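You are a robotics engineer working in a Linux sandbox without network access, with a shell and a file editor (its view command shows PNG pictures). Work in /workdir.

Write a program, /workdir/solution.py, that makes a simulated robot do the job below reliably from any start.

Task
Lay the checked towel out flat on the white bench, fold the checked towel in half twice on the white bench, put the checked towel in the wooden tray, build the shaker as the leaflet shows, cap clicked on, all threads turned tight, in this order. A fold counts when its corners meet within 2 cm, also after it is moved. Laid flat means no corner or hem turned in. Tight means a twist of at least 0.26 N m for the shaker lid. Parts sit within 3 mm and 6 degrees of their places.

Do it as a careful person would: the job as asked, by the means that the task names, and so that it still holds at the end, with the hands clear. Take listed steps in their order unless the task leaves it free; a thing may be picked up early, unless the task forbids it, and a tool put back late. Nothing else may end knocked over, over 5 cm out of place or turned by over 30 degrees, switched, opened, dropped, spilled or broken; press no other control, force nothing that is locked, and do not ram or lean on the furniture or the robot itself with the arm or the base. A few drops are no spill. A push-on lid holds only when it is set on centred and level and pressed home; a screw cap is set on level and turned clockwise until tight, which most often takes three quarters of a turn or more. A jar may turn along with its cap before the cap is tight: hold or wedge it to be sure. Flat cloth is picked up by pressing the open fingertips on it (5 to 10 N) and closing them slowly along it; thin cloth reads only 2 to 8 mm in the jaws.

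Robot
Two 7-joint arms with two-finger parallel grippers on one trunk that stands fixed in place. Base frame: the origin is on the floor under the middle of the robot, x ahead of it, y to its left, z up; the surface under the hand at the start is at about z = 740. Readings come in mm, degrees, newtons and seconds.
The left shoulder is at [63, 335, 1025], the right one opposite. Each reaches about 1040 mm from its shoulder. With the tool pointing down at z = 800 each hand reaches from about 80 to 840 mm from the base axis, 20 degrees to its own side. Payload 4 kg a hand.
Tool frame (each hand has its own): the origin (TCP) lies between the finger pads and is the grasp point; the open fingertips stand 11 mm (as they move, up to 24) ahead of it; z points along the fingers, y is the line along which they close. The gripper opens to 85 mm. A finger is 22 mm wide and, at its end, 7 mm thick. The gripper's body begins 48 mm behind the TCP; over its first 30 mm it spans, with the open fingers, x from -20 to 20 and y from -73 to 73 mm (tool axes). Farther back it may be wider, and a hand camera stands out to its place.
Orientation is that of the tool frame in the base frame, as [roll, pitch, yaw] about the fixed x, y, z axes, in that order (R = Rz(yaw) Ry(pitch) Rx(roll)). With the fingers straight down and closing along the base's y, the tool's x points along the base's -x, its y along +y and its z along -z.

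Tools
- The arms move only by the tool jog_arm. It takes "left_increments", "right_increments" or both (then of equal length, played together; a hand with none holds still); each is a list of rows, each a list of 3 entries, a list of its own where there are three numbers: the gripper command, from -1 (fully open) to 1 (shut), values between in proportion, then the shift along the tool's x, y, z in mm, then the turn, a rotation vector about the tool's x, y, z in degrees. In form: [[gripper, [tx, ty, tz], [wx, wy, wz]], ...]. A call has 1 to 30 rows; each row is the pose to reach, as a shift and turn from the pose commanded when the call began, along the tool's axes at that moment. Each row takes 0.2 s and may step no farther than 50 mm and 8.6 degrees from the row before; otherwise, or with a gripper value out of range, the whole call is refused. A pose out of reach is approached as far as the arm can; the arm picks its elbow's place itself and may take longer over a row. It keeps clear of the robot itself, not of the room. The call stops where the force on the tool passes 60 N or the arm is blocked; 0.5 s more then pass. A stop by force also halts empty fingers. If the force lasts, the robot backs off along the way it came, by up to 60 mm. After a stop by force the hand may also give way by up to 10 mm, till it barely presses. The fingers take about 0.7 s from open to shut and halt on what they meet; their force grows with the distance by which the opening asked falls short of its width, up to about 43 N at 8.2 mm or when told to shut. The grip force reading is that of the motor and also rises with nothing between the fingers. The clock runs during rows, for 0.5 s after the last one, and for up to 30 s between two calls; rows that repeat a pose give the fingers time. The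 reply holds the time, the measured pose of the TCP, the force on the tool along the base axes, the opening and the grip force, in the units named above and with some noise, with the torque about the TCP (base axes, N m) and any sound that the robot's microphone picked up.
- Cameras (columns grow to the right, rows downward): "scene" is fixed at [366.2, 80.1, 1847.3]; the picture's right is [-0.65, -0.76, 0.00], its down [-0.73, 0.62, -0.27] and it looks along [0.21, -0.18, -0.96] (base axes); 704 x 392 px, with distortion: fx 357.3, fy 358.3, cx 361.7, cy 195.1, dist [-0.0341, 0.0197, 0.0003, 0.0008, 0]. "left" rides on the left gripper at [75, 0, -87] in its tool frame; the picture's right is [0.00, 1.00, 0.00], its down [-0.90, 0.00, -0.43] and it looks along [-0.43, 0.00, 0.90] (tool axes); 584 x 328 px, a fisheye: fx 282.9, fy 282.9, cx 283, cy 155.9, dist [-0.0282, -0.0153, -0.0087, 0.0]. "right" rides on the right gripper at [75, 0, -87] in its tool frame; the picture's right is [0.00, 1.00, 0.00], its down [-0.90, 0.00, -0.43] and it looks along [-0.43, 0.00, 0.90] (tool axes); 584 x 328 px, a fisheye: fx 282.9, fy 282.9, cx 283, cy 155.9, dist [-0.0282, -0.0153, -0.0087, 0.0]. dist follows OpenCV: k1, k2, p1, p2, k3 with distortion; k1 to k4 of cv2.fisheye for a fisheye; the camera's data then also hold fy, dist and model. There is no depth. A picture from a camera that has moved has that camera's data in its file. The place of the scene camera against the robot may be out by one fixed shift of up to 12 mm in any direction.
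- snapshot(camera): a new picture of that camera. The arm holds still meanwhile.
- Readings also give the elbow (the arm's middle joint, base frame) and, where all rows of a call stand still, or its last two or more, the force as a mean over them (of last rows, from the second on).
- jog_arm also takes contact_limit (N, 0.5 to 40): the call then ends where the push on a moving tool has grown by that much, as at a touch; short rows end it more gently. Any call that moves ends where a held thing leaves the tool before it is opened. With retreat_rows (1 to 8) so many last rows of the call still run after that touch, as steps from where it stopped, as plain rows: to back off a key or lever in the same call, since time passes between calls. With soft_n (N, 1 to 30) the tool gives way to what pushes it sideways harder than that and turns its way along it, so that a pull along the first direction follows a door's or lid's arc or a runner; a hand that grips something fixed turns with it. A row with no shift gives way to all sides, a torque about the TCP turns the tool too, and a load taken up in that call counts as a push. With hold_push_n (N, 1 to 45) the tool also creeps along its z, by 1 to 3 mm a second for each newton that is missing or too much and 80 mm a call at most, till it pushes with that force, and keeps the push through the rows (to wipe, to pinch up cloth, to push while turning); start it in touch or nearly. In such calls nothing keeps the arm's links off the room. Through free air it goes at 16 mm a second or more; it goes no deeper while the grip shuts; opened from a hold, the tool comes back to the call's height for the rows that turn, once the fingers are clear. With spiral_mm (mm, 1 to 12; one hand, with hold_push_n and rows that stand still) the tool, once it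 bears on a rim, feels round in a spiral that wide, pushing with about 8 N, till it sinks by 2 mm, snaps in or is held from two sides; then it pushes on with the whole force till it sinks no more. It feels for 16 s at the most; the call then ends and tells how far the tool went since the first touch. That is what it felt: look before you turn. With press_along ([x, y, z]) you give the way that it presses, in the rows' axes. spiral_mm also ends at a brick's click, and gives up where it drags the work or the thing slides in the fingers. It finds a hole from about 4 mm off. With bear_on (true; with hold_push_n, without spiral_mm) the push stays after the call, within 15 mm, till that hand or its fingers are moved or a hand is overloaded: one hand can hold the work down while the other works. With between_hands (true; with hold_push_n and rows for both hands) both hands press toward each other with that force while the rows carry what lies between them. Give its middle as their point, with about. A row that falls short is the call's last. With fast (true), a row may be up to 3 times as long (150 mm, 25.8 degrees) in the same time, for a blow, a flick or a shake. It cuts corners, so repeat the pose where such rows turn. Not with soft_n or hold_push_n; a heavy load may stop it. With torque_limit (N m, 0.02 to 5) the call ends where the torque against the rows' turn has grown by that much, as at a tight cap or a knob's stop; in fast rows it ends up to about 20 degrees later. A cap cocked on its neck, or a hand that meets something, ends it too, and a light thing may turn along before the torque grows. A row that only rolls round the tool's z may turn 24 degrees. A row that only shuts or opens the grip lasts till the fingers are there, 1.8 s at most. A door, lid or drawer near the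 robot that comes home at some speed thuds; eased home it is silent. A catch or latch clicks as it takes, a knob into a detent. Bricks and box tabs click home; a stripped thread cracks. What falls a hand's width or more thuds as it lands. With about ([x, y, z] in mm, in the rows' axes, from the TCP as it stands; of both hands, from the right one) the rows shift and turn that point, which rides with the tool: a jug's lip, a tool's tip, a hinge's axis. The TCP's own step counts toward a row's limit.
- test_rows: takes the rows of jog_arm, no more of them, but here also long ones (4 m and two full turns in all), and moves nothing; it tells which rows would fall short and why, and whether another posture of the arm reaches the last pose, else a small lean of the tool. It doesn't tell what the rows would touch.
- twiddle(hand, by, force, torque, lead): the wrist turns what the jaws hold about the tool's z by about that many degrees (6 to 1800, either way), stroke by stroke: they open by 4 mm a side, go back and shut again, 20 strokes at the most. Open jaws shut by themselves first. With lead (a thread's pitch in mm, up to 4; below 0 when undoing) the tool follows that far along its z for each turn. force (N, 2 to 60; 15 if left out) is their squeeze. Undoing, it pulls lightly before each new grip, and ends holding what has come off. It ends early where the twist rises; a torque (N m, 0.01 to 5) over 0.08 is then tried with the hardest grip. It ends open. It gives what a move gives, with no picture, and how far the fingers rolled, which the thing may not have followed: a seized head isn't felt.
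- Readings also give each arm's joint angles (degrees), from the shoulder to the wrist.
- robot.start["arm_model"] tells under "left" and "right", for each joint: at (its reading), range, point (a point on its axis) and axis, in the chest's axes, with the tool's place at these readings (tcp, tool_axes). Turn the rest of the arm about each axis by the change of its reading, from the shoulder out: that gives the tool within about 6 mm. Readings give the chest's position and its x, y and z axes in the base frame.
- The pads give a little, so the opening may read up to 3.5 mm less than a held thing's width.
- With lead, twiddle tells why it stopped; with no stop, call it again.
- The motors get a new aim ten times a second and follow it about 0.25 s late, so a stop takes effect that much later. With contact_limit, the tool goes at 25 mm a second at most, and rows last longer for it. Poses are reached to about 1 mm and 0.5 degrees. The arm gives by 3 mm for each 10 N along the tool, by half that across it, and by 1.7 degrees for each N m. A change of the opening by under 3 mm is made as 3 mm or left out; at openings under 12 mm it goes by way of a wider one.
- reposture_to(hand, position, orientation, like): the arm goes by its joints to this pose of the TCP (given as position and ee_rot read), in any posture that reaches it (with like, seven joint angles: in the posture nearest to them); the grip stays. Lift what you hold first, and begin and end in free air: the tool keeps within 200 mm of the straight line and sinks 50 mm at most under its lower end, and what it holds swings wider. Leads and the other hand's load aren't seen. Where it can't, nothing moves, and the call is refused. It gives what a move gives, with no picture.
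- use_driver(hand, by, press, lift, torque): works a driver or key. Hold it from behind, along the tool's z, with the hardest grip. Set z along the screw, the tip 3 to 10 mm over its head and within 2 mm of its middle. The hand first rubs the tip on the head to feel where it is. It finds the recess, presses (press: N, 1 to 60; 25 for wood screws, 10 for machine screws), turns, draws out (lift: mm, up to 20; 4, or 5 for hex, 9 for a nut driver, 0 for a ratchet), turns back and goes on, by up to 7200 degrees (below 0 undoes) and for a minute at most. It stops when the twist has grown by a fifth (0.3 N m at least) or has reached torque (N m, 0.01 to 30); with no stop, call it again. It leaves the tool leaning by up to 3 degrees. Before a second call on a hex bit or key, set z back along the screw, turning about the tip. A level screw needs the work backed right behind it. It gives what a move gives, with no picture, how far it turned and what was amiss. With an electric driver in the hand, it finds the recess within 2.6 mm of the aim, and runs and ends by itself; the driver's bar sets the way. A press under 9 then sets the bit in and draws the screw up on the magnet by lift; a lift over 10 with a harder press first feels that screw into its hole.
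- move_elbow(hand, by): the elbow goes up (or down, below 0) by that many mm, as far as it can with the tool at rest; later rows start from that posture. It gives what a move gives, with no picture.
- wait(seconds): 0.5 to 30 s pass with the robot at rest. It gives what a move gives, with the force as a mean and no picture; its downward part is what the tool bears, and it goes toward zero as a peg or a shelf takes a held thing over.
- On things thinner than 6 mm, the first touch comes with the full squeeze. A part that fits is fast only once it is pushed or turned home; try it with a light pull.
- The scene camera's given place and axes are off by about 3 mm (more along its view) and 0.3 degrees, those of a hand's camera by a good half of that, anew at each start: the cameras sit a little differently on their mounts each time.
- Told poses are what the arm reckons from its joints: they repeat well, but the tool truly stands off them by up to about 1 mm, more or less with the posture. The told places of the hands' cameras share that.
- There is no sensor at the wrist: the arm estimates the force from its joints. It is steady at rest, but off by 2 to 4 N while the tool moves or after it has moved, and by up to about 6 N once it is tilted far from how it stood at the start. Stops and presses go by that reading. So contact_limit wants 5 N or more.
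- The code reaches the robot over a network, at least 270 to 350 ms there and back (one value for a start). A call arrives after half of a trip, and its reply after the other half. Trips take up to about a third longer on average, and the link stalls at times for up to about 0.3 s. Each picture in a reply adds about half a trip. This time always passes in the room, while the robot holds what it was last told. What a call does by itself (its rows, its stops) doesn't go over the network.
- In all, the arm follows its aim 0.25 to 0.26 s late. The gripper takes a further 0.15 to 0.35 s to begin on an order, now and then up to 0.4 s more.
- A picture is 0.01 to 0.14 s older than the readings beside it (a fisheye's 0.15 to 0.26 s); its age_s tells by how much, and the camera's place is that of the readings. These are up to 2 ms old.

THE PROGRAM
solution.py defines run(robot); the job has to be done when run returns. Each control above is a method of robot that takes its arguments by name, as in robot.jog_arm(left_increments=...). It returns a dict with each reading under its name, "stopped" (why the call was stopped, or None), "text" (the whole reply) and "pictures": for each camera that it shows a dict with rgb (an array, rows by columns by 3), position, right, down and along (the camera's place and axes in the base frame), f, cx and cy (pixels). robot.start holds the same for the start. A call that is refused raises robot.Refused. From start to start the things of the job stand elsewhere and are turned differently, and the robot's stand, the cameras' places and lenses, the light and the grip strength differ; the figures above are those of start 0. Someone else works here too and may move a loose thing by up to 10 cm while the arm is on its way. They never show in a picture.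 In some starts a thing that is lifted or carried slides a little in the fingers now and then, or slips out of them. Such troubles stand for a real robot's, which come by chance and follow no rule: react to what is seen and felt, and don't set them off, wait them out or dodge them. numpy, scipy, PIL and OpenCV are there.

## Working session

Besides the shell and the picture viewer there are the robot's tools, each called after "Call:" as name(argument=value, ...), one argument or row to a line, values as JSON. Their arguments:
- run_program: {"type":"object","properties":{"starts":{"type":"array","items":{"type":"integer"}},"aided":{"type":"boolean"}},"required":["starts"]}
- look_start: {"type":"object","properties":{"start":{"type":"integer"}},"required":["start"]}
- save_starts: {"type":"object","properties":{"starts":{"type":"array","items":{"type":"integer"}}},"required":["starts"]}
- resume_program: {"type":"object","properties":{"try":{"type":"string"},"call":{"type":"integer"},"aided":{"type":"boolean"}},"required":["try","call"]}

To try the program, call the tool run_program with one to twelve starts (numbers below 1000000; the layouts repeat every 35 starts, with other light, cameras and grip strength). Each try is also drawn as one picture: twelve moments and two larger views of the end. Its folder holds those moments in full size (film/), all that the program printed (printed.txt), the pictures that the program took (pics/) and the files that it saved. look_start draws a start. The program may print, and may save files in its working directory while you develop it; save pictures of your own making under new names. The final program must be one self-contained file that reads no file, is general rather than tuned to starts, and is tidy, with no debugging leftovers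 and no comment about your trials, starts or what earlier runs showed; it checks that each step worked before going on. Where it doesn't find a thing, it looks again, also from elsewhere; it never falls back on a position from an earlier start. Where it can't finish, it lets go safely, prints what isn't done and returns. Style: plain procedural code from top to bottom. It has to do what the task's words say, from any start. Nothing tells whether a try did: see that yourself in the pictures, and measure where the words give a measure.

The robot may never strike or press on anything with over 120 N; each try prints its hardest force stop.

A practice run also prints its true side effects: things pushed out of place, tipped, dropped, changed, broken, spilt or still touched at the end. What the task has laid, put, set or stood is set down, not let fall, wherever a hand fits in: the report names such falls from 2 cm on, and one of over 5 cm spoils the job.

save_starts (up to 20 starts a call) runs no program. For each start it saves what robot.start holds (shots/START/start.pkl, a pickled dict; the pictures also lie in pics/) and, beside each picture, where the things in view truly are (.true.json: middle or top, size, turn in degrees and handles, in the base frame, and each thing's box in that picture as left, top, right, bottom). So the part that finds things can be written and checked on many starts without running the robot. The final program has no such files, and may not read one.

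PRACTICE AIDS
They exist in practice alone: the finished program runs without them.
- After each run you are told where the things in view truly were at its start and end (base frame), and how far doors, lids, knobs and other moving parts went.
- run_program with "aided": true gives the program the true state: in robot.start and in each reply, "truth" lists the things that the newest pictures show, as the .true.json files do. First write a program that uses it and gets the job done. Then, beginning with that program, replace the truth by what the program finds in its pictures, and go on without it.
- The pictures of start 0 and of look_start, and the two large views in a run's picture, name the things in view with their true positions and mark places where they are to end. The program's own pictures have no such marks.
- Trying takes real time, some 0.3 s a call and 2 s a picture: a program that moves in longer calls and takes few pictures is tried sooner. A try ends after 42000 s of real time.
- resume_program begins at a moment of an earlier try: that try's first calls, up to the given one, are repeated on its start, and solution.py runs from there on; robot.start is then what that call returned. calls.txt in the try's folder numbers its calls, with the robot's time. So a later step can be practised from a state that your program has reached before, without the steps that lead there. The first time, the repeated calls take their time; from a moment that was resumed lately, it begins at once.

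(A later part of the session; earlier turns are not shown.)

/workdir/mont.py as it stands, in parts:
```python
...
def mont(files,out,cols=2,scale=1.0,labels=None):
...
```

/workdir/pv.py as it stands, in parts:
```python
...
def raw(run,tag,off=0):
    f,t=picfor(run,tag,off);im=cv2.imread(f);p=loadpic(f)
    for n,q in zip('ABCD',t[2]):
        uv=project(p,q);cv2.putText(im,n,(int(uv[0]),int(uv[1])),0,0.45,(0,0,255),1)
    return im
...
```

```bash
cd /workdir; cat sh.py; cat lg.sh; cat lib0.py; cat pv.py; cat mont.py
```

```text
PART = {'wire mixing ball': (38, 38, 60, 6), 'strainer': (9, 39, 24, 22), 'carry ring': (60, 8, 80, 1), 'shaker lid': (60, 38, 80, 5), 'spout cap': (27, 20, 48, 6)}


def where(name, cam='right'):
    S['n'] += 1
    S['shot'] = S['robot'].snapshot(camera=cam)
    t = tru(name, S['shot'])
    seen = t is not None
    t = t or S.setdefault('known', {}).get(name) or tru(name, S['robot'].start)
    S.setdefault('known', {}).update({k['name']: k for k in S['shot']['truth']})
    log('   AT', S['n'], name, t['centre'], t['tilt'], t['yaw'], t['foot_top_z'], seen)
    return t


def fly(h, p, r, g=None):
    p = np.array(p, float)
    if Rot.from_matrix(r @ rot(h).T).magnitude() > 0.9: repose(h, p, r)
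    if g is not None or np.linalg.norm(p - pos(h)) > 5: move(h, p, r, g)


def jaws(h, g):
    play({h: [(pos(h), rot(h), g)]})


def sink(h, z, limit=6, step=2.5):
    move(h, np.r_[pos(h)[:2], z], step=step, contact_limit=limit)


def survey(o):
    fly('right', np.r_[o + [-190, -540], 1010], down(0), 85); where('shaker lid')
    p = np.r_[o + [-60, -580], 1010]
    fly('right', p, lean('right', p, 0, (0, -20, 0))); return where('shaker bottle')


def fetch(name, c, yaw, z=930):
    size, tall, g, low = PART[name]
    p = np.r_[c[:2], z]
    fly('right', p, lean('right', p, yaw), g)
    t = where(name); c = np.array(t['centre'][:2])
    if name == 'carry ring':
        loop = heading(t['yaw'] + 90)[:2]; c = c - 13.5 * loop; yaw = (t['yaw'] + 90 + 90) % 180 - 90
        yaw -= float(np.clip(yaw, -25, 25))
    foot = t['foot_top_z'][0] if t['tilt'] < 5 else 746
    p = np.r_[c, foot + low + tip_reach(size)]
    r = lean('right', p + 60 * UP, yaw)
    p -= (r[:, 2] + UP) * 10
    fly('right', np.r_[p[:2], max(pos('right')[2] - 40, 860)], r) if name == 'carry ring' else None
    play({'right': line(pos('right'), rot('right'), p + 45 * UP, r, g) + line(p + 45 * UP, r, p, r, g, n=3) + [(p, r, g)]})
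    jaws('right', 0)
    log('   GOT', name, gap('right'), pos('right') - p, force('right'))
    return p - np.r_[c, foot], r


def bring(to, z, r, top=960):
    p0 = pos('right'); p1 = np.r_[p0[:2], top]
    while np.linalg.norm(p1 - 309.5 * r[:, 2] - SHOULDER['right']) > 720: p1 -= 5 * heading(azimuth('right', p1))
    p2 = np.r_[to, top]
    play({'right': line(p0, rot('right'), p1, r, 0, 35) + line(p1, r, p2, r, 0, 35) + line(p2, r, np.r_[to, z], r, 0, 25) + [(np.r_[to, z], r, 0)]})
    if gap('right') < 3: raise RuntimeError('slipped')


def stage(name, off, r, at, yaw):
    bring(at + off[:2], 740 + off[2] + 14, r, 850 if at[0] > 0 and S.get('low') else 930)
    sink('right', 740 + off[2] - 6)
    jaws('right', PART[name][2])
    return fetch(name, at, yaw, 880)


def stand_bottle(o, W, t):
    for k in range(3):
        c = np.array(t['centre'])
        if t['tilt'] < 20: break
        m = np.array([math.sin(math.radians(t['tilt'])), 0, math.cos(math.radians(t['tilt']))])
        az = (t['yaw'] + 90 + 90) % 180 - 90
        m = rotz(az) @ m
        p = c + m * 12
        over = np.r_[p[:2] - [20, 0], 950]
        fly('right', over, lean('right', over, az, (0, -12, 0)), 85); where('shaker bottle')
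        want = t['tilt'] - 58
        for b in np.arange(want, -40, -1):
            r = rotz(az) @ rotv([0, b, 0]) @ down(0)
            if np.linalg.norm(p - 309.5 * r[:, 2] - SHOULDER['right']) < 716: break
        alpha = t['tilt'] - b
        log('   >> alpha', alpha, 'lean', b, 'az', az)
        p = p - r[:, 2] * 2
        move('right', p - r[:, 2] * 70, r); move('right', p, r, step=15); jaws('right', 0)
        move('right', p + [-25, 0, 90], step=20)
        if alpha < 76:
            r1 = rotv([0, -alpha, 0]) @ down(0); r1 = rotz(-10) @ r1
            z = 740 + 87
        else:
            r1 = rotv([0, 90 - alpha, 0]) @ down(0); z = 740 + 31
        at = np.array([max(W[0] + 60, 560), W[1]]) if alpha < 76 else np.array([min(W[0], 520), W[1] - 20])
        move('right', np.r_[at, 890], r1, step=30); snap('right')
        move('right', np.r_[at, z + 16], step=20); sink('right', z - 10)
        jaws('right', 85)
        move('right', pos('right') - rot('right')[:, 2] * 60 + 10 * UP, step=20)
        move('right', np.r_[pos('right')[:2], 1000]); move('right', np.r_[at + [10, 0], 1000], down(0))
        t = where('shaker bottle')
    fly('right', np.r_[c[:2], 990], lean('right', np.r_[c[:2], 990], 0), 85)
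    t = where('shaker bottle'); c = np.array(t['centre'][:2])
    move('right', np.r_[c, 925], down(0)); move('right', np.r_[c, 858], step=15); jaws('right', 0)
    off = pos('right')[2] - t['foot_top_z'][0]
    bring(W, 740 + off + 12, down(0), 915); sink('right', 740 + off - 6)
    jaws('right', 85)
    move('right', np.r_[W, 990], step=35)


def shaker(o):
    W = np.array([min(o[0] - 100, 580), o[1] - 320])
    a = -85
    r = rotv(heading(a - 90) * 60) @ down(a + 180)
    repose('left', np.r_[W + [0, 190], 930], r)
    stand_bottle(o, W, survey(o))
    where('shaker bottle')
    p = np.r_[W - heading(a)[:2] * 6, 803]
    move('left', p - r[:, 2] * 80, r, 85); move('left', p, r, step=15); jaws('left', 0); snap('left')
    W = np.array(where('shaker bottle')['centre'][:2])
    at = W + [-50, -115]
    known = lambda name: np.array((S['known'].get(name) or tru(name, S['robot'].start))['centre'])
    def away(name):
        jaws('right', PART[name][2] - 8); move('right', np.r_[W, 990], step=30); where(name)
    name = 'wire mixing ball'
    off, r = fetch(name, known(name), 0)
    bring(W + off[:2], 892 + tip_reach(38), r, 940); snap('right'); away(name)
    name = 'strainer'
    off, r = fetch(name, known(name), 0)
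    bring(W + off[:2], 896 + off[2], r, 910 + off[2]); snap('right'); sink('right', 864 + off[2]); log('   SEAT', name, pos('right')[2] - off[2]); away(name)
    name = 'carry ring'
    off, r = fetch(name, known(name), 0)
    bring(W + off[:2], 900 + off[2], r, 925 + off[2]); snap('right'); sink('right', 858 + off[2]); log('   SEAT', name, pos('right')[2] - off[2])
    if pos('right')[2] - off[2] > 880:
        play({'right': [(pos('right'), rot('right'), 0)] * 3}, hold_push_n=10, spiral_mm=5); log('   SEAT', name, pos('right')[2] - off[2]); sink('right', 858 + off[2]); log('   SEAT', name, pos('right')[2] - off[2])
    snap('right'); away(name)
    name = 'shaker lid'
    off, r = stage(name, *fetch(name, known(name), 0), at, 0)
    bring(W + off[:2], 900 + off[2], r, 918 + off[2]); snap('right'); sink('right', 872 + off[2]); log('   SEAT', name, pos('right')[2] - off[2])
    if pos('right')[2] - off[2] > 885:
        play({'right': [(pos('right'), rot('right'), 0)] * 3}, hold_push_n=10, spiral_mm=5); log('   SEAT', name, pos('right')[2] - off[2])
    where(name)
    for k in range(3):
        note(S['robot'].twiddle(hand='right', by=1080, force=20, torque=0.42, lead=S['lead']), ['right', 'left'])
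        where(name)
        if S['last']['stopped']: break
    S['right'] = 76; move('right', np.r_[W, 990], step=30); where(name)
    name = 'spout cap'
    off, r = stage(name, *fetch(name, known(name), 0), at, 0)
    bring(W + off[:2], 920 + off[2], r, 935 + off[2]); snap('right'); sink('right', 894 + off[2]); log('   SEAT', name, pos('right')[2] - off[2])
    play({'right': [(pos('right'), rot('right'), 0)] * 5}, hold_push_n=40, spiral_mm=5); log('   SEAT', name, pos('right')[2] - off[2])
    where(name); away(name)
    jaws('left', 85); move('left', pos('left') - rot('left')[:, 2] * 110); snap('left')


def shaker_only(robot):
    o = np.array(tru('white bench')['top'][:2]); S['lead'] = (3, 4)[which(robot) % 2]
    if joints("right")[1] < 0 or S["last"]["right_elbow"][1] < -450:
        note(S["robot"].move_elbow(hand="right", by=120), ["right"])
    repose('right', [450, -400, 1050], down(0))
    take({'left': (o + [-130, -300], -60, Z0)}, (58, 64))
    tc = np.array(tru('linen tray', robot.start)['top'][:2])
    sweep({'left': straight(np.r_[o + [-130, -300], 1120])}, 9)
    sweep({'left': straight(np.r_[tc + [0, 60], 1120])}, 9)
    sweep({'left': straight(np.r_[tc + [0, 40], 830])}, 8)
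    let_go(['left'], 50, 140)
    shaker(o)
#!/bin/bash
# compact log view
sed -E 's/ M \[[^]]*\]//; s/ q \[[^]]*\]//; s/ el \[[^]]*\]//; s/stopped in row.*changed by.*/CONTACT/; s/ w[0-9]+ / /; s/, /,/g' $1/log.txt | grep -v '^repose' | grep -v '>> CONTACT' | grep -v ' snap ' | grep -v '>> hardest' | grep -v '>> stops so far' | cut -c1-${2:-200}
import numpy as np,cv2,json,pickle
def project(p,X):
    X=np.asarray(X,float);d=X-np.asarray(p['position'])
    x=d@np.asarray(p['right']);y=d@np.asarray(p['down']);z=d@np.asarray(p['along'])
    k=p['dist']
    if p['model']=='fisheye':
        r=np.hypot(x,y)+1e-9;t=np.arctan2(r,z);td=t*(1+k[0]*t**2+k[1]*t**4+k[2]*t**6+k[3]*t**8)
        td=np.where(t>1.35,9,td)
        u=td*x/r;v=td*y/r
    else:
        a=x/z;b=y/z;r2=a*a+b*b;s=1+k[0]*r2+k[1]*r2**2+k[4]*r2**3
        u=a*s+2*k[2]*a*b+k[3]*(r2+2*a*a);v=b*s+k[2]*(r2+2*b*b)+2*k[3]*a*b
    return np.stack([p['cx']+p['f']*u,p['cy']+p['fy']*v],-1)
def ortho(p,x0,x1,y0,y1,z,s=1.0):
    xs=np.arange(x1,x0,-s);ys=np.arange(y1,y0,-s)
    X,Y=np.meshgrid(xs,ys,indexing='ij')
    uv=project(p,np.stack([X,Y,np.full_like(X,z)],-1)).astype(np.float32)
    return cv2.remap(p['rgb'],uv[...,0],uv[...,1],cv2.INTER_CUBIC)
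def loadpic(f):
    p=json.load(open(f[:-4]+'.json'));p['rgb']=cv2.imread(f)[...,::-1].copy()
    for k in('position','right','down','along'):p[k]=np.array(p[k])
    return p
def truth(s):
    T={}
    for c in ('left','right','scene'):
        for t in json.load(open(f'/workdir/shots/{s}/pics/000_{c}.true.json'))['things']: T[t['name']]=t
    return T
import sys,math;sys.path.insert(0,'/workdir')
from ov import *
def picfor(run,tag,off=0):
    fs=sorted(glob.glob(run+'/pics/*.png'))
    names=[l for l in open(run+'/log.txt') if ' snap ' in l or l.strip().startswith('TW')]
    k=[i for i,l in enumerate(names) if re.match(r'TW %s \d+ '%tag,l.strip())][0]
    return fs[3+k+off],[t for t in tws(run) if t[0]==tag][0]
def raw(run,tag,off=0):
    f,t=picfor(run,tag,off);im=cv2.imread(f);p=loadpic(f)
    for n,q in zip('ABCD',t[2]):
        uv=project(p,q);cv2.putText(im,n,(int(uv[0]),int(uv[1])),0,0.45,(0,0,255),1)
    return im
def top(run,tag,off=0,z=748,size=328):
    f,t=picfor(run,tag,off);p=loadpic(f);c=t[2].mean(0);x1=c[0]+280;y1=c[1]+220
    im=ortho(p,x1-size,x1,y1-size,y1,z,1.0)[...,::-1].copy()
    for n,q in zip('ABCD',t[2]):
        uv=(int(y1-q[1]),int(x1-q[0]));cv2.circle(im,uv,3,(0,0,255),1);cv2.putText(im,n,uv,0,0.45,(0,0,255),1)
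    return im
import sys,cv2,numpy as np
def mont(files,out,cols=2,scale=1.0,labels=None):
    ims=[cv2.imread(f) if isinstance(f,str) else f for f in files]
    ims=[cv2.resize(i,None,fx=scale,fy=scale,interpolation=cv2.INTER_CUBIC if scale>1 else cv2.INTER_AREA) for i in ims]
    h=max(i.shape[0] for i in ims);w=max(i.shape[1] for i in ims)
    rows=(len(ims)+cols-1)//cols
    M=np.zeros((rows*h,cols*w,3),np.uint8)
    for k,i in enumerate(ims):
        r,c=divmod(k,cols);M[r*h:r*h+i.shape[0],c*w:c*w+i.shape[1]]=i
        if labels: cv2.putText(M,str(labels[k]),(c*w+4,r*h+16),0,0.5,(0,255,255),1)
    cv2.imwrite(out,M)
if __name__=='__main__':
    out=sys.argv[1];cols=int(sys.argv[2]);sc=float(sys.argv[3]);fs=sys.argv[4:]
    mont(fs,out,cols,sc,[f[-32:] for f in fs])
```

```bash
cd /workdir; for s in 3 13; do echo == $s; ./lg.sh runs/027_start$s 170 | sed -n '18,200p'; done | cut -c1-170 | grep -v "jaws" | head -150
```

```text
== 3
   AT 17 shaker bottle [689.0,-421.0,823.0] 0 116.0 [748.0,898.0] True
18 t 53.8 r [688.7,-420.6,924.4] [-180.0,0.1,-0.1] F [0.3,1.6,1.5] gap 85.1 0.0 
19 t 55.6 r [688.7,-420.7,857.8] [-180.0,0.1,-0.1] F [-1.2,-0.3,0.9] gap 85.1 0.0 
20 t 57.8 r [689.0,-421.2,859.6] [-179.9,0.1,0.2] F [0.0,0.2,3.3] gap 62.1 39.4 
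21 t 61.0 r [598.1,-161.0,913.1] [179.6,0.2,-0.3] F [-0.3,0.7,0.2] gap 0.0 19.3 stopped in row 11 (right hand): the held thing left the tool; the commanded pose is now th
Traceback (most recent call last):
  File "solution.py",line 166,in run
    main(robot)
    ~~~~^^^^^^^
  File "solution.py",line 749,in main
    towel(robot) if which(robot) in (0,9,24,1,12,7,27,14,2,20,11,17) else shaker_only(robot)
                                                                                     ~~~~~~~~~~~^^^^^^^
  File "solution.py",line 914,in shaker_only
    shaker(o)
    ~~~~~~^^^
  File "solution.py",line 863,in shaker
    stand_bottle(o,W,survey(o))
    ~~~~~~~~~~~~^^^^^^^^^^^^^^^^^
  File "solution.py",line 853,in stand_bottle
    bring(W,740 + off + 12,down(0),915); sink('right',740 + off - 6)
    ~~~~~^^^^^^^^^^^^^^^^^^^^^^^^^^^^^^^^^
  File "solution.py",line 808,in bring
    if gap('right') < 3: raise RuntimeError('slipped')
                         ^^^^^^^^^^^^^^^^^^^^^^^^^^^^^
RuntimeError: slipped

== 13
   AT 17 shaker bottle [707.0,-437.0,769.0] 90 82.0 [734.0,803.0] True
   >> alpha 81 lean 9 az -8.0
18 t 53.4 r [729.3,-439.7,840.6] [-179.9,8.7,-7.8] F [-1.4,-0.2,0.6] gap 85.1 0.0 
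19 t 55.2 r [721.2,-439.7,770.4] [-179.4,8.3,-7.7] F [-3.2,-1.1,2.6] gap 85.1 0.1 
20 t 58.3 r [720.2,-439.7,770.0] [-179.8,9.1,-7.9] F [-2.2,-0.3,1.5] gap 56.1 41.7 
21 t 60.1 r [694.2,-438.2,860.9] [-179.8,9.2,-7.9] F [-1.5,-2.0,-0.9] gap 56.1 41.3 
22 t 63.3 r [519.8,-130.5,889.1] [179.8,8.8,-0.2] F [-2.2,-1.8,-1.4] gap 56.1 42.1 
24 t 65.7 r [520.0,-129.3,787.1] [179.9,8.9,-0.2] F [-1.9,0.0,0.1] gap 56.1 41.0 
25 t 68.4 r [520.3,-129.3,770.2] [179.9,9.0,-0.2] F [-1.3,-1.3,3.0] gap 56.1 41.2 CONTACT
26 t 70.0 r [520.4,-129.2,770.3] [179.9,9.0,-0.2] F [-0.3,-0.3,0.8] gap 84.7 0.1 
27 t 71.7 r [529.9,-129.0,839.7] [179.9,8.9,-0.2] F [-0.8,0.0,0.1] gap 84.7 0.1 
28 t 74.0 r [530.1,-128.7,998.4] [179.9,9.0,-0.2] F [-0.3,-0.4,0.4] gap 84.7 0.1 
29 t 75.4 r [529.7,-130.6,1000.4] [180.0,0.1,0.2] F [-0.9,-0.9,-0.8] gap 84.7 0.0 
   AT 30 shaker bottle [508.0,-130.0,768.0] 90 88.0 [732.0,805.0] True
31 t 77.9 r [500.7,-130.4,950.8] [-179.7,-12.0,-1.9] F [1.0,0.0,0.7] gap 84.7 0.1 
   AT 32 shaker bottle [508.0,-130.0,768.0] 90 88.0 [732.0,805.0] True
   >> alpha 58 lean 32 az -2.0
33 t 80.4 r [558.2,-132.1,829.2] [-179.9,32.0,-2.4] F [-2.6,0.2,1.0] gap 84.7 0.1 
34 t 82.2 r [520.5,-129.9,770.2] [180.0,31.9,-1.9] F [-1.2,-0.6,1.1] gap 84.7 0.1 
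35 t 84.2 r [521.0,-130.5,769.7] [179.9,31.9,-2.0] F [-2.2,-1.3,1.6] gap 56.1 41.6 
36 t 86.0 r [495.4,-130.3,859.9] [179.9,31.8,-1.9] F [-1.0,-0.5,0.5] gap 56.1 40.6 
37 t 89.6 r [590.4,-109.6,889.1] [-179.5,-58.0,-10.3] F [1.9,0.2,-1.8] gap 56.1 41.2 
39 t 91.4 r [590.2,-110.7,842.4] [-179.7,-58.0,-10.2] F [1.1,0.8,-0.4] gap 56.1 41.0 
40 t 94.0 r [590.2,-110.4,828.5] [-179.6,-57.9,-10.3] F [0.1,-0.2,1.4] gap 56.1 41.3 CONTACT
41 t 95.5 r [590.2,-110.4,828.5] [-179.6,-57.9,-10.3] F [0.3,0.0,0.9] gap 85.1 0.0 
42 t 97.2 r [539.2,-101.8,870.2] [-179.6,-57.9,-10.3] F [1.5,-0.9,-0.4] gap 85.1 0.0 
43 t 102.9 r [540.3,-100.9,1000.5] [-179.6,-58.0,-10.4] F [2.4,-1.0,-0.4] gap 85.1 0.0 
44 t 106.0 r [600.2,-110.6,1000.6] [179.9,0.3,0.3] F [-0.6,0.4,0.7] gap 85.1 0.1 
   AT 45 shaker bottle [592.0,-112.0,815.0] 0 155.0 [740.0,890.0] True
46 t 107.6 r [591.3,-111.6,989.1] [-179.8,-0.1,-0.1] F [0.7,0.6,1.8] gap 85.1 0.1 
   AT 47 shaker bottle [592.0,-112.0,815.0] 0 155.0 [740.0,890.0] True
48 t 109.2 r [592.3,-112.2,925.6] [179.8,0.0,-0.2] F [-0.2,-0.9,1.1] gap 85.1 0.1 
49 t 111.0 r [591.8,-112.3,857.2] [179.8,0.1,-0.2] F [-1.1,-0.8,-0.1] gap 85.1 0.0 
50 t 113.1 r [592.1,-112.4,857.4] [179.8,0.0,-0.2] F [-1.3,-0.6,0.1] gap 57.6 40.9 
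51 t 115.3 r [530.0,-110.3,869.2] [179.8,-0.2,0.3] F [-1.3,-0.9,-1.7] gap 57.6 41.4 
52 t 117.7 r [530.8,-109.6,857.6] [179.8,-0.2,0.3] F [-1.5,-0.4,1.6] gap 57.6 41.2 CONTACT
53 t 119.1 r [529.9,-109.4,857.6] [179.8,-0.2,0.3] F [-0.6,-0.3,0.6] gap 85.1 0.0 
54 t 120.9 r [530.3,-111.2,990.6] [-179.8,-0.1,0.2] F [-1.3,-0.4,-0.6] gap 85.1 0.1 
   AT 55 shaker bottle [530.0,-110.0,815.0] 0 156.0 [740.0,890.0] True
56 t 122.9 l [523.0,-34.6,842.0] [-179.8,60.1,95.1] F [0.8,-1.7,-1.0] gap 85.1 0.1 
57 t 124.9 l [530.2,-104.4,803.3] [-180.0,59.9,94.9] F [-1.7,0.3,0.5] gap 85.1 0.1 
58 t 127.0 l [530.2,-103.9,803.9] [179.9,59.9,94.9] F [-1.6,0.1,1.0] gap 58.1 41.0 
   AT 60 shaker bottle [531.0,-110.0,815.0] 0 156.0 [740.0,890.0] True
61 t 129.9 r [369.7,-317.1,930.3] [179.8,-0.3,-0.1] F [0.2,1.3,1.4] gap 60.5 0.1 
   AT 62 wire mixing ball [370.0,-318.0,768.0] 0 -90.0 [749.0,787.0] True
63 t 132.5 r [369.2,-318.4,777.3] [-179.7,0.1,-0.1] F [0.0,-0.5,-0.2] gap 60.5 0.1 
64 t 134.8 r [369.4,-318.4,777.6] [-179.7,0.1,-0.1] F [0.0,-0.5,-0.4] gap 37.6 40.3 
   GOT wire mixing ball 37.6 [-0.6        -0.4         0.22175517] [ 0.  -0.5 -0.4]
65 t 136.8 r [370.2,-315.5,926.9] [179.6,-0.2,1.0] F [-1.2,-1.2,-0.4] gap 37.6 40.0 stopped in row 6 (right hand): the arm was blocked (upper arm on something outside); t
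    >> the right upper arm leant on something,up to 23 N
67 t 138.8 r [370.2,-315.6,927.1] [179.5,-0.2,1.1] F [-1.4,-1.1,-0.5] gap 52.4 0.0 
    >> the right upper arm leant on something,up to 15 N
    >> heard: thud
68 t 141.6 r [531.1,-111.6,990.0] [179.5,-0.1,1.0] F [-1.7,-0.2,0.0] gap 51.9 0.2 
    >> the right upper arm leant on something,up to 12 N
    >> heard: thud,thud
   AT 69 wire mixing ball [398.0,-1168.0,19.0] 104 110.0 [-4.0,42.0] True
70 t 144.2 r [630.0,-366.1,929.4] [-179.5,0.0,-0.3] F [-1.2,2.2,0.1] gap 24.4 0.0 
   AT 71 strainer [631.0,-365.0,759.0] 0 91.0 [740.0,779.0] True
72 t 146.9 r [631.7,-365.1,786.4] [179.6,-0.2,0.2] F [-2.0,-1.6,0.0] gap 24.4 0.0 
73 t 148.3 r [631.8,-365.1,786.6] [179.6,-0.3,0.2] F [-1.8,-1.4,0.1] gap 0.0 31.3 
   GOT strainer 0.0 [ 0.8       -0.1        0.6087726] [-1.8 -1.4  0.1]
74 t 152.1 r [531.2,-110.2,942.3] [-180.0,0.2,0.0] F [-1.6,-1.5,1.3] gap 0.0 32.0 
Traceback (most recent call last):
  File "solution.py",line 166,in run
    main(robot)
    ~~~~^^^^^^^
  File "solution.py",line 749,in main
    towel(robot) if which(robot) in (0,9,24,1,12,7,27,14,2,20,11,17) else shaker_only(robot)
                                                                                     ~~~~~~~~~~~^^^^^^^
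  File "solution.py",line 914,in shaker_only
    shaker(o)
    ~~~~~~^^^
  File "solution.py",line 877,in shaker
    bring(W + off[:2],896 + off[2],r,910 + off[2]); snap('right'); sink('right',864 + off[2]); log('   SEAT',name,pos('right')[2] - off[2]); away(name)
    ~~~~~^^^^^^^^^^^^^^^^^^^^^^^^^^^^^^^^^^^^^^^^^^^^
  File "solution.py",line 808,in bring
    if gap('right') < 3: raise RuntimeError('slipped')
                         ^^^^^^^^^^^^^^^^^^^^^^^^^^^^^
RuntimeError: slipped
```

```bash
cd /workdir; for s in 16 29 34 30; do echo == $s; ./lg.sh runs/027_start$s 190 | grep -E "AT |GOT|SEAT|>>|stopped|Error" | grep -v "^  File"; done | cut -c1-190; grep -n "^6[1-8] t" runs/027_start13/log.txt | sed -E 's/ F .* q / q /' | cut -c1-170
```

```text
== 16
   AT 13 shaker lid [367.0,-493.0,763.0] 9 -11.0 [738.0,789.0] True
   AT 15 shaker bottle [635.0,-469.0,823.0] 0 -106.0 [748.0,898.0] True
   AT 17 shaker bottle [635.0,-469.0,823.0] 0 -106.0 [748.0,898.0] True
21 t 58.3 r [580.2,-159.1,895.3] [179.8,0.0,0.1] F [-1.5,0.3,0.6] gap 14.7 2.0 stopped in row 13 (right hand): the held thing left the tool; the commanded pose is now the measured one
   AT 25 shaker bottle [584.0,-190.0,769.0] 90 -176.0 [731.0,807.0] True
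   AT 30 shaker bottle [589.0,-193.0,769.0] 90 -176.0 [735.0,802.0] True
   AT 32 wire mixing ball [419.0,-368.0,768.0] 0 -89.0 [749.0,787.0] True
   GOT wire mixing ball 37.6 [0.4        0.2        0.32175517] [-0.3  0.4  2.1]
   AT 39 wire mixing ball [1013.0,507.0,759.0] 93 -87.0 [732.0,786.0] True
   AT 41 strainer [509.0,-367.0,767.0] 0 -89.0 [748.0,787.0] True
   GOT strainer 9.1 [ 0.3       -0.2        0.6087726] [-0.1  0.7  0. ]
   SEAT strainer 864.1087726049
   AT 49 strainer [652.0,-272.0,758.0] 145 -125.0 [722.0,794.0] True
   AT 51 carry ring [509.0,-451.0,752.0] 0 -89.0 [748.0,756.0] True
   GOT carry ring 60.0 [-0.00205612  0.83560749  0.1339918 ] [-0.6  0.9  2.1]
   SEAT carry ring 858.0339918004125
   AT 61 carry ring [639.0,-214.0,761.0] 51 -29.0 [723.0,799.0] True
   AT 63 shaker lid [367.0,-493.0,763.0] 9 -11.0 [738.0,789.0] True
   GOT shaker lid 60.0 [ 1.2        0.        -0.5660082] [-1.7  0.4  2.4]
66 t 142.5 r [537.9,-307.4,923.1] [179.9,0.0,-0.2] F [-0.6,0.0,-0.1] gap 0.0 20.7 stopped in row 14 (right hand): the held thing left the tool; the commanded pose is now the measured one
    if gap('right') < 3: raise RuntimeError('slipped')
RuntimeError: slipped
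== 29
   AT 13 shaker lid [465.0,-398.0,766.0] 14 96.0 [739.0,792.0] True
   AT 15 shaker bottle [789.0,-308.0,798.0] 65 90.0 [734.0,861.0] True
   AT 17 shaker bottle [789.0,-308.0,798.0] 65 90.0 [734.0,861.0] True
   >> alpha 70 lean -5 az 0.0
   AT 30 shaker bottle [642.0,-60.0,815.0] 0 94.0 [740.0,890.0] True
   AT 32 shaker bottle [642.0,-60.0,815.0] 0 94.0 [740.0,890.0] True
   AT 40 shaker bottle [581.0,-60.0,815.0] 0 94.0 [740.0,890.0] True
   AT 45 shaker bottle [580.0,-60.0,815.0] 0 93.0 [740.0,890.0] True
46 t 102.7 r [456.4,-233.3,941.9] [179.8,0.1,0.9] F [0.8,0.0,2.0] gap 60.1 0.0 stopped in row 7 (right hand): the arm was blocked (upper arm on something outside); the commanded pose is now 
    >> the right upper arm leant on something,up to 37 N
   AT 47 wire mixing ball [428.0,-280.0,767.0] 0 150.0 [748.0,786.0] True
48 t 105.3 r [447.4,-245.3,901.7] [179.2,-0.8,1.3] F [-0.1,0.9,1.0] gap 60.1 0.0 stopped in row 3 (right hand): the arm was blocked (upper arm on something outside); the commanded pose is no
    >> the right upper arm leant on something,up to 83 N
   GOT wire mixing ball 0.0 [ 19.4         34.7        125.52175517] [-0.1  0.8  0.9]
50 t 109.5 r [445.7,-233.4,936.6] [179.7,-0.9,1.9] F [2.4,-1.1,-0.7] gap 0.0 33.7 stopped in row 4 (right hand): the arm was blocked (upper arm on something outside); the commanded pose is n
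    >> the right upper arm leant on something,up to 63 N
    if gap('right') < 3: raise RuntimeError('slipped')
RuntimeError: slipped
== 34
   AT 13 shaker lid [422.0,-365.0,765.0] 13 -90.0 [739.0,792.0] True
   AT 15 shaker bottle [677.0,-331.0,823.0] 0 180.0 [748.0,898.0] True
   AT 17 shaker bottle [677.0,-331.0,823.0] 0 180.0 [748.0,898.0] True
   AT 25 shaker bottle [576.0,-60.0,815.0] 0 180.0 [740.0,890.0] True
   AT 30 shaker bottle [579.0,-61.0,815.0] 0 -180.0 [740.0,890.0] True
   AT 32 wire mixing ball [470.0,-268.0,768.0] 0 -90.0 [749.0,787.0] True
   GOT wire mixing ball 37.4 [-0.8         0.6         0.02175517] [-1.1  0.6  0.2]
    >> heard: thud
   AT 39 wire mixing ball [580.0,-61.0,764.0] 0 -90.0 [745.0,783.0] True
   AT 41 strainer [560.0,-268.0,767.0] 0 -90.0 [748.0,787.0] True
   GOT strainer 0.0 [ 0.1       -0.3       -0.2912274] [-0.6  0.3 -0.3]
    bring(W + off[:2],896 + off[2],r,910 + off[2]); snap('right'); sink('right',864 + off[2]); log('   SEAT',name,pos('right')[2] - off[2]); away(name)
    if gap('right') < 3: raise RuntimeError('slipped')
RuntimeError: slipped
== 30
    >> right hand out of reach,approached as far as the arm can: row 1
   AT 14 shaker lid [312.0,-402.0,767.0] 0 -90.0 [748.0,786.0] True
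   AT 16 shaker bottle [499.0,-418.0,823.0] 0 -95.0 [748.0,898.0] True
   AT 18 shaker bottle [499.0,-418.0,823.0] 0 -95.0 [748.0,898.0] True
   AT 26 shaker bottle [480.0,-109.0,815.0] 0 -95.0 [740.0,890.0] True
   AT 31 shaker bottle [481.0,-109.0,815.0] 0 -95.0 [740.0,890.0] True
   AT 33 wire mixing ball [321.0,-233.0,759.0] 0 -136.0 [740.0,778.0] True
   GOT wire mixing ball 37.4 [ 0.89435683 -0.16037056 -0.26872704] [0.4 0.1 0.1]
    >> heard: thud
   AT 40 wire mixing ball [480.0,-110.0,764.0] 4 -137.0 [743.0,785.0] True
   AT 42 strainer [584.0,-320.0,759.0] 0 -178.0 [740.0,779.0] True
   GOT strainer 0.0 [ 0.1       -0.6       -0.0912274] [ 0.6 -1.   0.2]
    bring(W + off[:2],896 + off[2],r,910 + off[2]); snap('right'); sink('right',864 + off[2]); log('   SEAT',name,pos('right')[2] - off[2]); away(name)
    if gap('right') < 3: raise RuntimeError('slipped')
RuntimeError: slipped
67:61 t 129.9 w529 r [369.7, -317.1, 930.3] [179.8, -0.3, -0.1] q [-50, 20, -66, 119, -156, -54, 151] el [145, -444, 1421] 
69:63 t 132.5 w539 r [369.2, -318.4, 777.3] [-179.7, 0.1, -0.1] q [-28, 38, -41, 131, -126, -30, 123] el [285, -457, 1357] 
70:64 t 134.8 w546 r [369.4, -318.4, 777.6] [-179.7, 0.1, -0.1] q [-28, 38, -41, 131, -126, -30, 123] el [285, -457, 1357] 
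72:65 t 136.8 w553 r [370.2, -315.5, 926.9] [179.6, -0.2, 1.0] q [-51, 24, -70, 119, -152, -56, 147] el [156, -464, 1412] stopped in row 6 (right hand): the arm was block
75:67 t 138.8 w563 r [370.2, -315.6, 927.1] [179.5, -0.2, 1.1] q [-51, 24, -70, 119, -152, -56, 147] el [156, -464, 1412] 
78:68 t 141.6 w571 r [531.1, -111.6, 990.0] [179.5, -0.1, 1.0] q [-3, 42, -57, 73, -145, -82, 130] el [337, -354, 1341] 
```

```bash
cd /workdir; sed -n '20,154p' t18.py; cat sm2.py; python sm2.py runs/024_start* 2>&1 | cut -c1-260
```

```text
    return p, u, np.array([-u[1], u[0]]), width


def side_pose(h, t, phi):
    psi = 0
    while psi < 30 and np.linalg.norm(t - 333 * (rotv([phi, 0, 0]) @ rotv([0, psi, 0]) @ down(0))[:, 2] - SHOULDER[h]) < 312:
        psi += 0.5
    return lean(h, t + 24 * UP, 0, Rot.from_matrix(rotv([phi, 0, 0]) @ rotv([0, psi, 0])).as_rotvec(degrees=True))


def by_finger(t, r, g, side):
    return t - r[:, 2] * tip_reach(g) + side * r[:, 1] * g / 2, r, g


def corner_grip(x, y, bite):
    h = 'left'; g0 = 80
    r = side_pose(h, np.array([x, y, 735.]), -28)
    at = lambda dy, z, g: by_finger(np.array([x, y + dy, z]) + np.array([r[0, 2] * 27, 0, 0]), r, g, 1)
    p = at(22, 708, g0)
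    repose(h, p[0] + [20, 0, 130], r)
    move(h, p[0] + [0, 0, 70], r, g0)
    path = line(pos(h), rot(h), *p, n=4) + line(p[0], r, *at(-12, 708, g0), n=3)
    for a in np.radians(np.linspace(0, 62, 6)[1:]):
        path.append(at(-bite * (1 - math.cos(a)) - 12 - (bite - 26) * a, 708 + 42 * math.sin(a), g0))
    play({h: path + [path[-1]]})
    tw('c open', 'left')
    play({h: [at(-bite, 746, g) for g in (66, 52, 38, 24, 13, 13)] + [at(-bite, 746, 0)] * 3})
    if S['last']['left_finger_force'] < 19: clamp([h])
    log('   NIP corner', gap(h), S["last"][h + "_finger_force"])


def carry(knots, n):
    paths = {}
    for h, curve in knots.items():
        t0 = tip(h)
        fix = Rot.from_matrix(rot(h) @ side_pose(h, t0, curve(0, t0)[1]).T).as_rotvec(degrees=True)
        paths[h] = []
        for s in np.arange(1, n + 1) / n:
            t, phi = curve(s, t0)
            r = rotv(fix * (1 - s)) @ side_pose(h, t, phi)
            paths[h].append((t - 24 * r[:, 2], r, 0))
    play(paths)


def fold2(o, v, T, edge):
    A, B, C, D = T
    p, u, w, width = rod()
    RL, RR = p + w * 156, p - w * 156
    yl = max(A[1], D[1]); nr = (B + C) / 2; bite = v['bite']
    move('right', np.r_[max(p[0], 380), p[1] - 160, 1000])
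    corner_grip(edge - 15, yl, bite)
    tw('c shut', 'left')
    repose('right', np.r_[p - w * 60, 930], down(0))
    e = unit(RL - [A[0], yl]); n = np.array([e[1], -e[0]])
    g0, inset, thick, share = v['sc']
    for k in range(3):
        if scoop('right', RL - e * 13 + n * 12 * k, yaw_for(n, 0), n, g0, inset, thick * (k == 0), 7, share): break
        let_go(['right'], g0, 40)
    tw('f2 pinched', 'right')
    if min(gap('left'), gap('right')) < 0.5: raise RuntimeError('no grip')
    dx = max(edge + 25, 330) - (edge - 28); dy = v['dy']
    tl, tr = tip('left'), tip('right')
    inl = {'left': bite, 'right': RL[1] - tr[1] + 2}
    go = lambda d, a, b: (lambda s, t0: (t0 + np.array(d) * [s, s, min(1, 3 * s)], a + (b - a) * s))
    carry({'left': go([dx, dy - 12, 40], -28, -28), 'right': go([dx, dy - 12, 40], 0, -20)}, 12)
    T = tw('f2 dragged', 'left')[:, :2]; snap('right')
    nr2 = (T[1] + T[2]) / 2
    ends = {'left': np.r_[nr2[0] + 13 - v['ox'], nr2[1] + bite - v['over'], 751], 'right': np.r_[tip('right')[0] + nr2[0] + 13 - v['ox'] - tip('left')[0], RR[1] + nr2[1] - nr[1] + inl['right'] - v['over'], 768]}
    def arc(h, a, b):
        to, m = ends[h], (ends[h] + tip(h)) / 2
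        p0 = -28 if h == 'left' else -20
        def f(s, t0):
            k = a + (b - a) * s
            return m + (m - to) * math.cos(math.pi * k) + UP * v['h'] * (m[1] - to[1]) * math.sin(math.pi * k), p0 + (v['lean'] - p0) * k
        return f
    carry({h: arc(h, 0, 1) for h in H}, 22)
    tw('f2 laid', 'left'); snap('right')
    paths = {}
    for h in H:
        t, r = tip(h), rot(h)
        paths[h] = [by_finger(t + [0, -g * 0.9, 0], r, g, -1) for g in (13, 13, 20, 28, 36, 44, 44)]
        P = paths[h][-1][0]
        paths[h] += [(P + [0, 4 * k * (k > 2), 14 * k], side_pose(h, P + [0, 4 * k * (k > 2), 14 * k - 22], v['lean'] * (1 - k / 6)), 44) for k in range(1, 7)]
    play(paths)
    c = np.array([nr2[0] + 113, nr2[1] + 78])
    up = {h: pos(h) + [0, 60, 80] for h in H}
    glide({h: (up[h], lean(h, up[h], 0)) for h in H})
    move('right', np.r_[up['right'][0], o[1] - 520, 1000], down(0))
    q = np.r_[c + [-10, 40], 960]
    move('left', q, lean('left', q, 0), 60)
    T = tw('f2', 'left')
    S['pics'] = [S['shot']['pictures']['left']] * 2
    return T[:, :2], c


def stow(o, v, T, c):
    t = tru('linen tray', S['shot']) or tru('linen tray', S['robot'].start)
    mask, pts = towel_mask(S['pics'], c, 750)
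    x = c[0] + v['sx']
    ys = [pts[i, np.flatnonzero(mask[i])[-1], 1] for i in range(mask.shape[0]) if mask[i].any() and abs(pts[i, 0, 0] - x) < 30]
    sp = np.array([x, np.median(ys)]); log('   >> spine', sp, c)
    for k in range(2):
        if scoop('left', sp - [0, 10 * k], 0, np.array([0, -1.]), v['in2'] + 18, v['in2'], v['th2'], 6): break
        let_go(['left'], 50, 40)
    tw('t pinched', 'left')
    d = heading(t['yaw'] + 180)[:2]; tc = np.array(t['top'][:2]); yaw = t['yaw'] + 90
    end = tc + d * (tip('left')[1] - c[1] + 5) + heading(yaw)[:2] * v['sx']
    t0 = tip('left')[:2]
    def bez(s, _):
        k = np.linalg.norm(end - t0) / 3
        q = (1 - s) ** 3 * t0 + 3 * s * (1 - s) ** 2 * (t0 + [0, k * 0.5]) + 3 * s * s * (1 - s) * (end - d * k * 1.8) + s ** 3 * end
        return np.r_[q, 748 + (v['z'] - 748) * min(1, s * 6, (1 - s) * 5 + 0.2)]
    sweep({'left': lambda s, t: bez(s / 2, t)}, 12, {'left': yaw}, {'left': Z0})
    tw('t half', 'left')
    sweep({'left': lambda s, t: bez(0.5 + s / 2, t)}, 12)
    tw('t laid', 'left')
    t, r = tip('left'), rot('left')
    play({'left': [by_finger(t + np.r_[d, 0] * g * 0.7, r, g, 1) for g in (13, 13, 22, 31, 40, 40)]})
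    move('left', pos('left') + 60 * UP, step=15)
    move('left', np.r_[tc - [20, 0], 990], down(0), 85)
    tw('stowed', 'left')


def main(robot):
    S1, S2, S3 = (48, 42, 2, 0.5), (44, 42, 0, 0), (44, 34, 2, 0.5)
    V = lambda sc, bite, dy, h, over, lean, in2, th2, z, sx: dict(hem=(20, 46), un=0, hang=28, sc=sc, bite=bite, dy=dy, h=h, over=over, ox=0, lean=lean, in2=in2, th2=th2, z=z, sx=sx)
    v = {0: V(S1, 28, 70, 0.75, 4, 25, 30, 3, 790, 0), 9: V(S2, 28, 70, 0.75, 4, 25, 24, 3, 790, -30), 24: V(S3, 28, 70, 0.75, 4, 15, 38, 3, 790, -30),
         20: V(S1, 28, 70, 0.65, 4, 25, 30, 5, 800, -30), 11: V(S2, 24, 70, 0.75, 4, 25, 38, 5, 790, 0), 7: V(S3, 24, 70, 0.65, 4, 25, 24, 5, 800, 0),
         27: V(S1, 28, 70, 0.75, 4, 15, 30, 3, 800, -55), 1: V(S2, 32, 70, 0.75, 4, 25, 30, 1, 790, -30), 12: V(S3, 32, 70, 0.85, 4, 25, 38, 3, 800, -55),
         2: V(S1, 28, 80, 0.75, 4, 15, 24, 1, 790, 0), 5: V(S2, 28, 70, 0.85, 4, 20, 30, 3, 790, 30), 17: V(S3, 28, 70, 0.75, 4, 25, 30, 3, 810, 0)}[which(robot)]
    o = np.array(tru('white bench')['top'][:2])
    T, edge = unfold(o, v)
    T = fold1(o, v, T, edge)
    T, c = fold2(o, v, T, edge)
    stow(o, v, T, c)
import sys,re,json,numpy as np,itertools
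for run in sys.argv[1:]:
    print('==',run[-9:],end=' ')
    for l in open(run+'/log.txt'):
        m=re.match(r'\s+TW (.*) (\d+) (\[\[.*\]\]) (\S+) (\S+)',l)
        if m:
            T=np.array(json.loads(m[3]));d=lambda i,j,n=2:','.join('%d'%v for v in(T[i]-T[j])[:n])
            if m[1]=='flat': print('flat',m[4],*['%d'%np.linalg.norm(T[i]-T[j]) for i,j in((0,1),(3,2),(0,3),(1,2))],end='; ')
            elif m[1] in('f1',): print('f1 AD',d(0,3),'BC',d(1,2),end='')
            elif m[1] in('c shut','f2 dragged'): print('\n  ',m[1],'AD',d(0,3,3),'z',T[0][2],'AB',d(0,1),'BC',d(1,2),end='')
            elif m[1] in('f2 laid','f2 open','f2 wiped','f2','t pinched','t laid','stowed'): print('\n  ',m[1],'A-C',d(0,2,3),'D-C',d(3,2,3),'B-C',d(1,2),'max %d'%max(np.linalg.norm(a-b) for a,b in itertools.combinations(T,2)),end='')
        elif 'NIP scoop' in l or 'NIP corner' in l: print(' [',*l.split()[1:3],']',end='')
        elif 'base moved' in l: print(' moved',*[round(float(x)) for x in re.findall(r'-?\d+\.\d*',l)],end='')
        elif re.search('stopped|meet|Refus|Error',l): print('\n    !!',l.strip()[-90:],end='')
    print()
== 24_start0 flat 1.0 313 316 454 450; f1 AD 5,9 BC -1,9 [ corner 2.7 ]
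   c shut AD 2,2,3 z 774 AB -8,280 BC 3,8 [ scoop 4.4 ]
   f2 dragged AD 1,2,2 z 812 AB 48,252 BC 0,8
   f2 laid A-C 1,13,40 D-C -1,14,35 B-C -1,8 max 43
   f2 A-C 2,61,16 D-C -5,-9,2 B-C -1,8 max 71 [ scoop 3.6 ]
   t pinched A-C -2,80,24 D-C -5,-7,2 B-C -1,8 max 89
   t laid A-C -23,25,2 D-C -4,-4,1 B-C 1,3 max 34
   stowed A-C -24,24,3 D-C -4,-5,1 B-C 1,2 max 35
== 24_start1 flat 1.0 309 315 445 439; f1 AD 3,10 BC -1,12 [ corner 2.4 ]
   c shut AD 9,3,3 z 771 AB -1,276 BC 1,12 [ scoop 0.0 ] [ scoop 0.0 ] [ scoop 0.0 ]
   f2 dragged AD 9,3,3 z 811 AB 47,230 BC 0,9
   f2 laid A-C -11,10,151 D-C -20,11,145 B-C -2,9 max 151
   f2 A-C -5,-7,135 D-C -13,-9,136 B-C -1,8 max 136 [ scoop 2.1 ]
   t pinched A-C -11,23,173 D-C -11,-5,161 B-C -1,8 max 174
   t laid A-C 172,-28,37 D-C 135,-37,68 B-C 9,5 max 178
   stowed A-C 158,-34,28 D-C 121,-39,60 B-C 10,5 max 164
== 4_start11 flat 1.0 302 316 445 458; f1 AD 8,10 BC -1,10 [ corner 2.5 ]
   c shut AD 4,2,3 z 769 AB -1,291 BC 0,10 [ scoop 2.0 ]
   f2 dragged AD 4,2,3 z 808 AB 38,257 BC -3,2
   f2 laid A-C -8,5,34 D-C -12,5,29 B-C -3,3 max 35
   f2 A-C 22,5,60 D-C 6,0,28 B-C -3,3 max 65 [ scoop 2.8 ]
   t pinched A-C 15,73,7 D-C 15,16,12 B-C -3,1 max 74
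   t laid A-C 7,83,5 D-C 8,27,-3 B-C -2,-3 max 86
   stowed A-C 7,83,4 D-C 7,27,-3 B-C -2,-3 max 86
== 4_start12 flat 0.97 311 314 433 442; f1 AD 6,7 BC 0,8 [ corner 2.7 ]
   c shut AD 3,1,0 z 772 AB -2,278 BC 2,8 [ scoop 4.2 ]
   f2 dragged AD 3,1,0 z 811 AB 52,252 BC -1,7
   f2 laid A-C 5,20,40 D-C 2,21,37 B-C -1,7 max 45
   f2 A-C -13,-20,8 D-C -8,-32,-6 B-C -1,7 max 39 [ scoop 3.4 ]
   t pinched A-C -18,-11,3 D-C -6,-34,-4 B-C -1,7 max 41
   t laid A-C -6,7,27 D-C -5,-13,17 B-C -2,-3 max 30
   stowed A-C -2,6,27 D-C -3,-11,18 B-C -1,-2 max 30
== 4_start17 flat 1.0 295 316 453 447; f1 AD 2,7 BC 0,14 [ corner 2.4 ]
   c shut AD 2,1,0 z 768 AB -7,274 BC 1,13 [ scoop 2.1 ]
   f2 dragged AD 2,1,0 z 806 AB 79,228 BC 0,6
   f2 laid A-C 5,16,34 D-C 2,16,31 B-C 0,6 max 37
   f2 A-C 1,-1,10 D-C -5,-4,5 B-C 0,6 max 13 [ scoop 3.3 ]
   t pinched A-C -7,7,7 D-C -6,-3,2 B-C 0,6 max 12
   t laid A-C -12,7,6 D-C -5,-3,1 B-C 1,4 max 15
   stowed A-C -11,6,7 D-C -5,-3,2 B-C 1,3 max 15
== 24_start2 flat 1.0 308 315 453 440; f1 AD 6,10 BC -2,8 [ corner 2.9 ]
   c shut AD 8,3,4 z 770 AB 4,287 BC -1,8 [ scoop 3.6 ]
   f2 dragged AD 8,3,3 z 809 AB 52,266 BC -1,6
   f2 laid A-C 6,16,41 D-C -2,17,35 B-C -1,7 max 44
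   f2 A-C -7,-5,9 D-C -7,-13,0 B-C -2,7 max 20 [ scoop 0.0 ] [ scoop 0.8 ]
   t pinched A-C -13,-15,4 D-C -7,-20,-3 B-C -2,7 max 27
    !! raise RuntimeError("lost")
    !! RuntimeError: lost
== 4_start20 flat 0.98 303 315 448 444; f1 AD 0,10 BC -1,13 [ corner 2.8 ]
   c shut AD 7,-9,-20 z 751 AB -1,261 BC 1,12 [ scoop 0.0 ] [ scoop 0.0 ] [ scoop 0.0 ]
   f2 dragged AD 13,-7,-17 z 793 AB 113,78 BC 4,7
   f2 laid A-C 28,23,190 D-C 14,15,205 B-C -1,7 max 206
   f2 A-C 7,10,194 D-C 2,2,184 B-C 1,12 max 194 [ scoop 2.0 ]
   t pinched A-C 21,10,193 D-C 5,-12,181 B-C 3,13 max 194
   t laid A-C 148,24,104 D-C 104,-64,106 B-C 1,34 max 182
   stowed A-C 143,32,90 D-C 101,-65,106 B-C -1,35 max 171
== 4_start24 flat 0.99 303 313 454 429; f1 AD 5,10 BC 1,11 [ corner 2.8 ]
   c shut AD 4,1,1 z 766 AB -6,288 BC 2,10 [ scoop 2.5 ]
   f2 dragged AD 4,2,1 z 804 AB 56,248 BC 1,8
   f2 laid A-C 3,20,35 D-C -1,21,31 B-C 0,8 max 40
   f2 A-C -4,-1,12 D-C -3,-7,1 B-C -1,7 max 14 [ scoop 3.9 ]
   t pinched A-C -12,27,6 D-C -1,-7,1 B-C 0,7 max 36
   t laid A-C -9,47,13 D-C -1,-3,2 B-C 3,-4 max 54
   stowed A-C -9,47,13 D-C -1,-3,2 B-C 3,-4 max 54
== 4_start27 flat 1.0 306 314 455 440; f1 AD 2,8 BC 1,9 [ corner 2.9 ]
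   c shut AD 2,1,1 z 773 AB -3,280 BC 3,7 [ scoop 4.8 ]
   f2 dragged AD 1,1,1 z 813 AB 50,258 BC 0,7
   f2 laid A-C 3,16,42 D-C 1,16,39 B-C 0,6 max 45
   f2 A-C 0,57,20 D-C 6,46,30 B-C 0,6 max 60 [ scoop 5.1 ]
   t pinched A-C -3,74,25 D-C 1,49,28 B-C -1,7 max 78
   t laid A-C -8,85,17 D-C -7,-2,2 B-C 3,0 max 88
   stowed A-C -10,87,16 D-C -8,-2,3 B-C 2,1 max 89
== 24_start5 flat 1.0 286 313 457 442; f1 AD 0,15 BC -15,21 [ corner 2.7 ]
   c shut AD 5,5,8 z 772 AB 5,288 BC -15,20 [ scoop 2.0 ]
   f2 dragged AD 5,5,8 z 812 AB 1,270 BC -20,9
   f2 laid A-C -11,-13,37 D-C -15,-11,26 B-C -15,13 max 40
   f2 A-C -15,9,24 D-C -16,-12,12 B-C -18,12 max 29 [ scoop 2.0 ]
   t pinched A-C -16,7,24 D-C -16,-15,8 B-C -19,13 max 29
   t laid A-C -2,-59,5 D-C -1,-46,8 B-C -16,18 max 78
   stowed A-C -3,-58,5 D-C -2,-45,7 B-C -17,18 max 77
== 24_start7 flat 1.0 291 314 450 444; f1 AD 4,5 BC -2,12 [ corner 2.9 ]
   c shut AD 4,0,-2 z 759 AB -10,289 BC 5,11 [ scoop 2.5 ]
   f2 dragged AD 4,1,-1 z 797 AB 49,252 BC 1,9
   f2 laid A-C 2,13,24 D-C -2,12,24 B-C -2,5 max 27
   f2 A-C 1,-2,10 D-C -5,-35,-10 B-C -2,7 max 43 [ scoop 2.1 ]
   t pinched A-C -1,-2,8 D-C -5,-35,-9 B-C -2,6 max 41
   t laid A-C -3,7,16 D-C -16,-34,7 B-C 0,1 max 43
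   stowed A-C -3,7,17 D-C -16,-34,8 B-C 0,0 max 43
== 24_start9 flat 0.97 311 315 439 441; f1 AD 5,8 BC -1,7 [ corner 2.7 ]
   c shut AD 4,0,-1 z 759 AB -6,290 BC 1,8 [ scoop 6.2 ]
   f2 dragged AD 4,1,-1 z 797 AB 36,250 BC -2,5
   f2 laid A-C -2,12,25 D-C -5,13,23 B-C -2,5 max 27
   f2 A-C -10,-4,4 D-C -4,-31,0 B-C -2,6 max 37 [ scoop 2.0 ]
   t pinched A-C -9,-4,3 D-C -2,-32,0 B-C -2,5 max 37
   t laid A-C -15,11,2 D-C -8,-29,21 B-C 1,-1 max 44
   stowed A-C -16,10,2 D-C -8,-30,20 B-C 1,-2 max 44
```

```bash
cd /workdir; cat > /tmp/v1.py <<'E'
import sys;sys.path.insert(0,'/workdir')
from pv import *
from mont import mont
ims=[]
for s in (0,9,7,17):
    r=f'runs/024_start{s}'
    ims+= [raw(r,'c shut'),raw(r,'f2 laid'),raw(r,'f2')]
mont(ims,'/tmp/a.png',3,0.95)
E
python /tmp/v1.py
```

```text
(no output)
```

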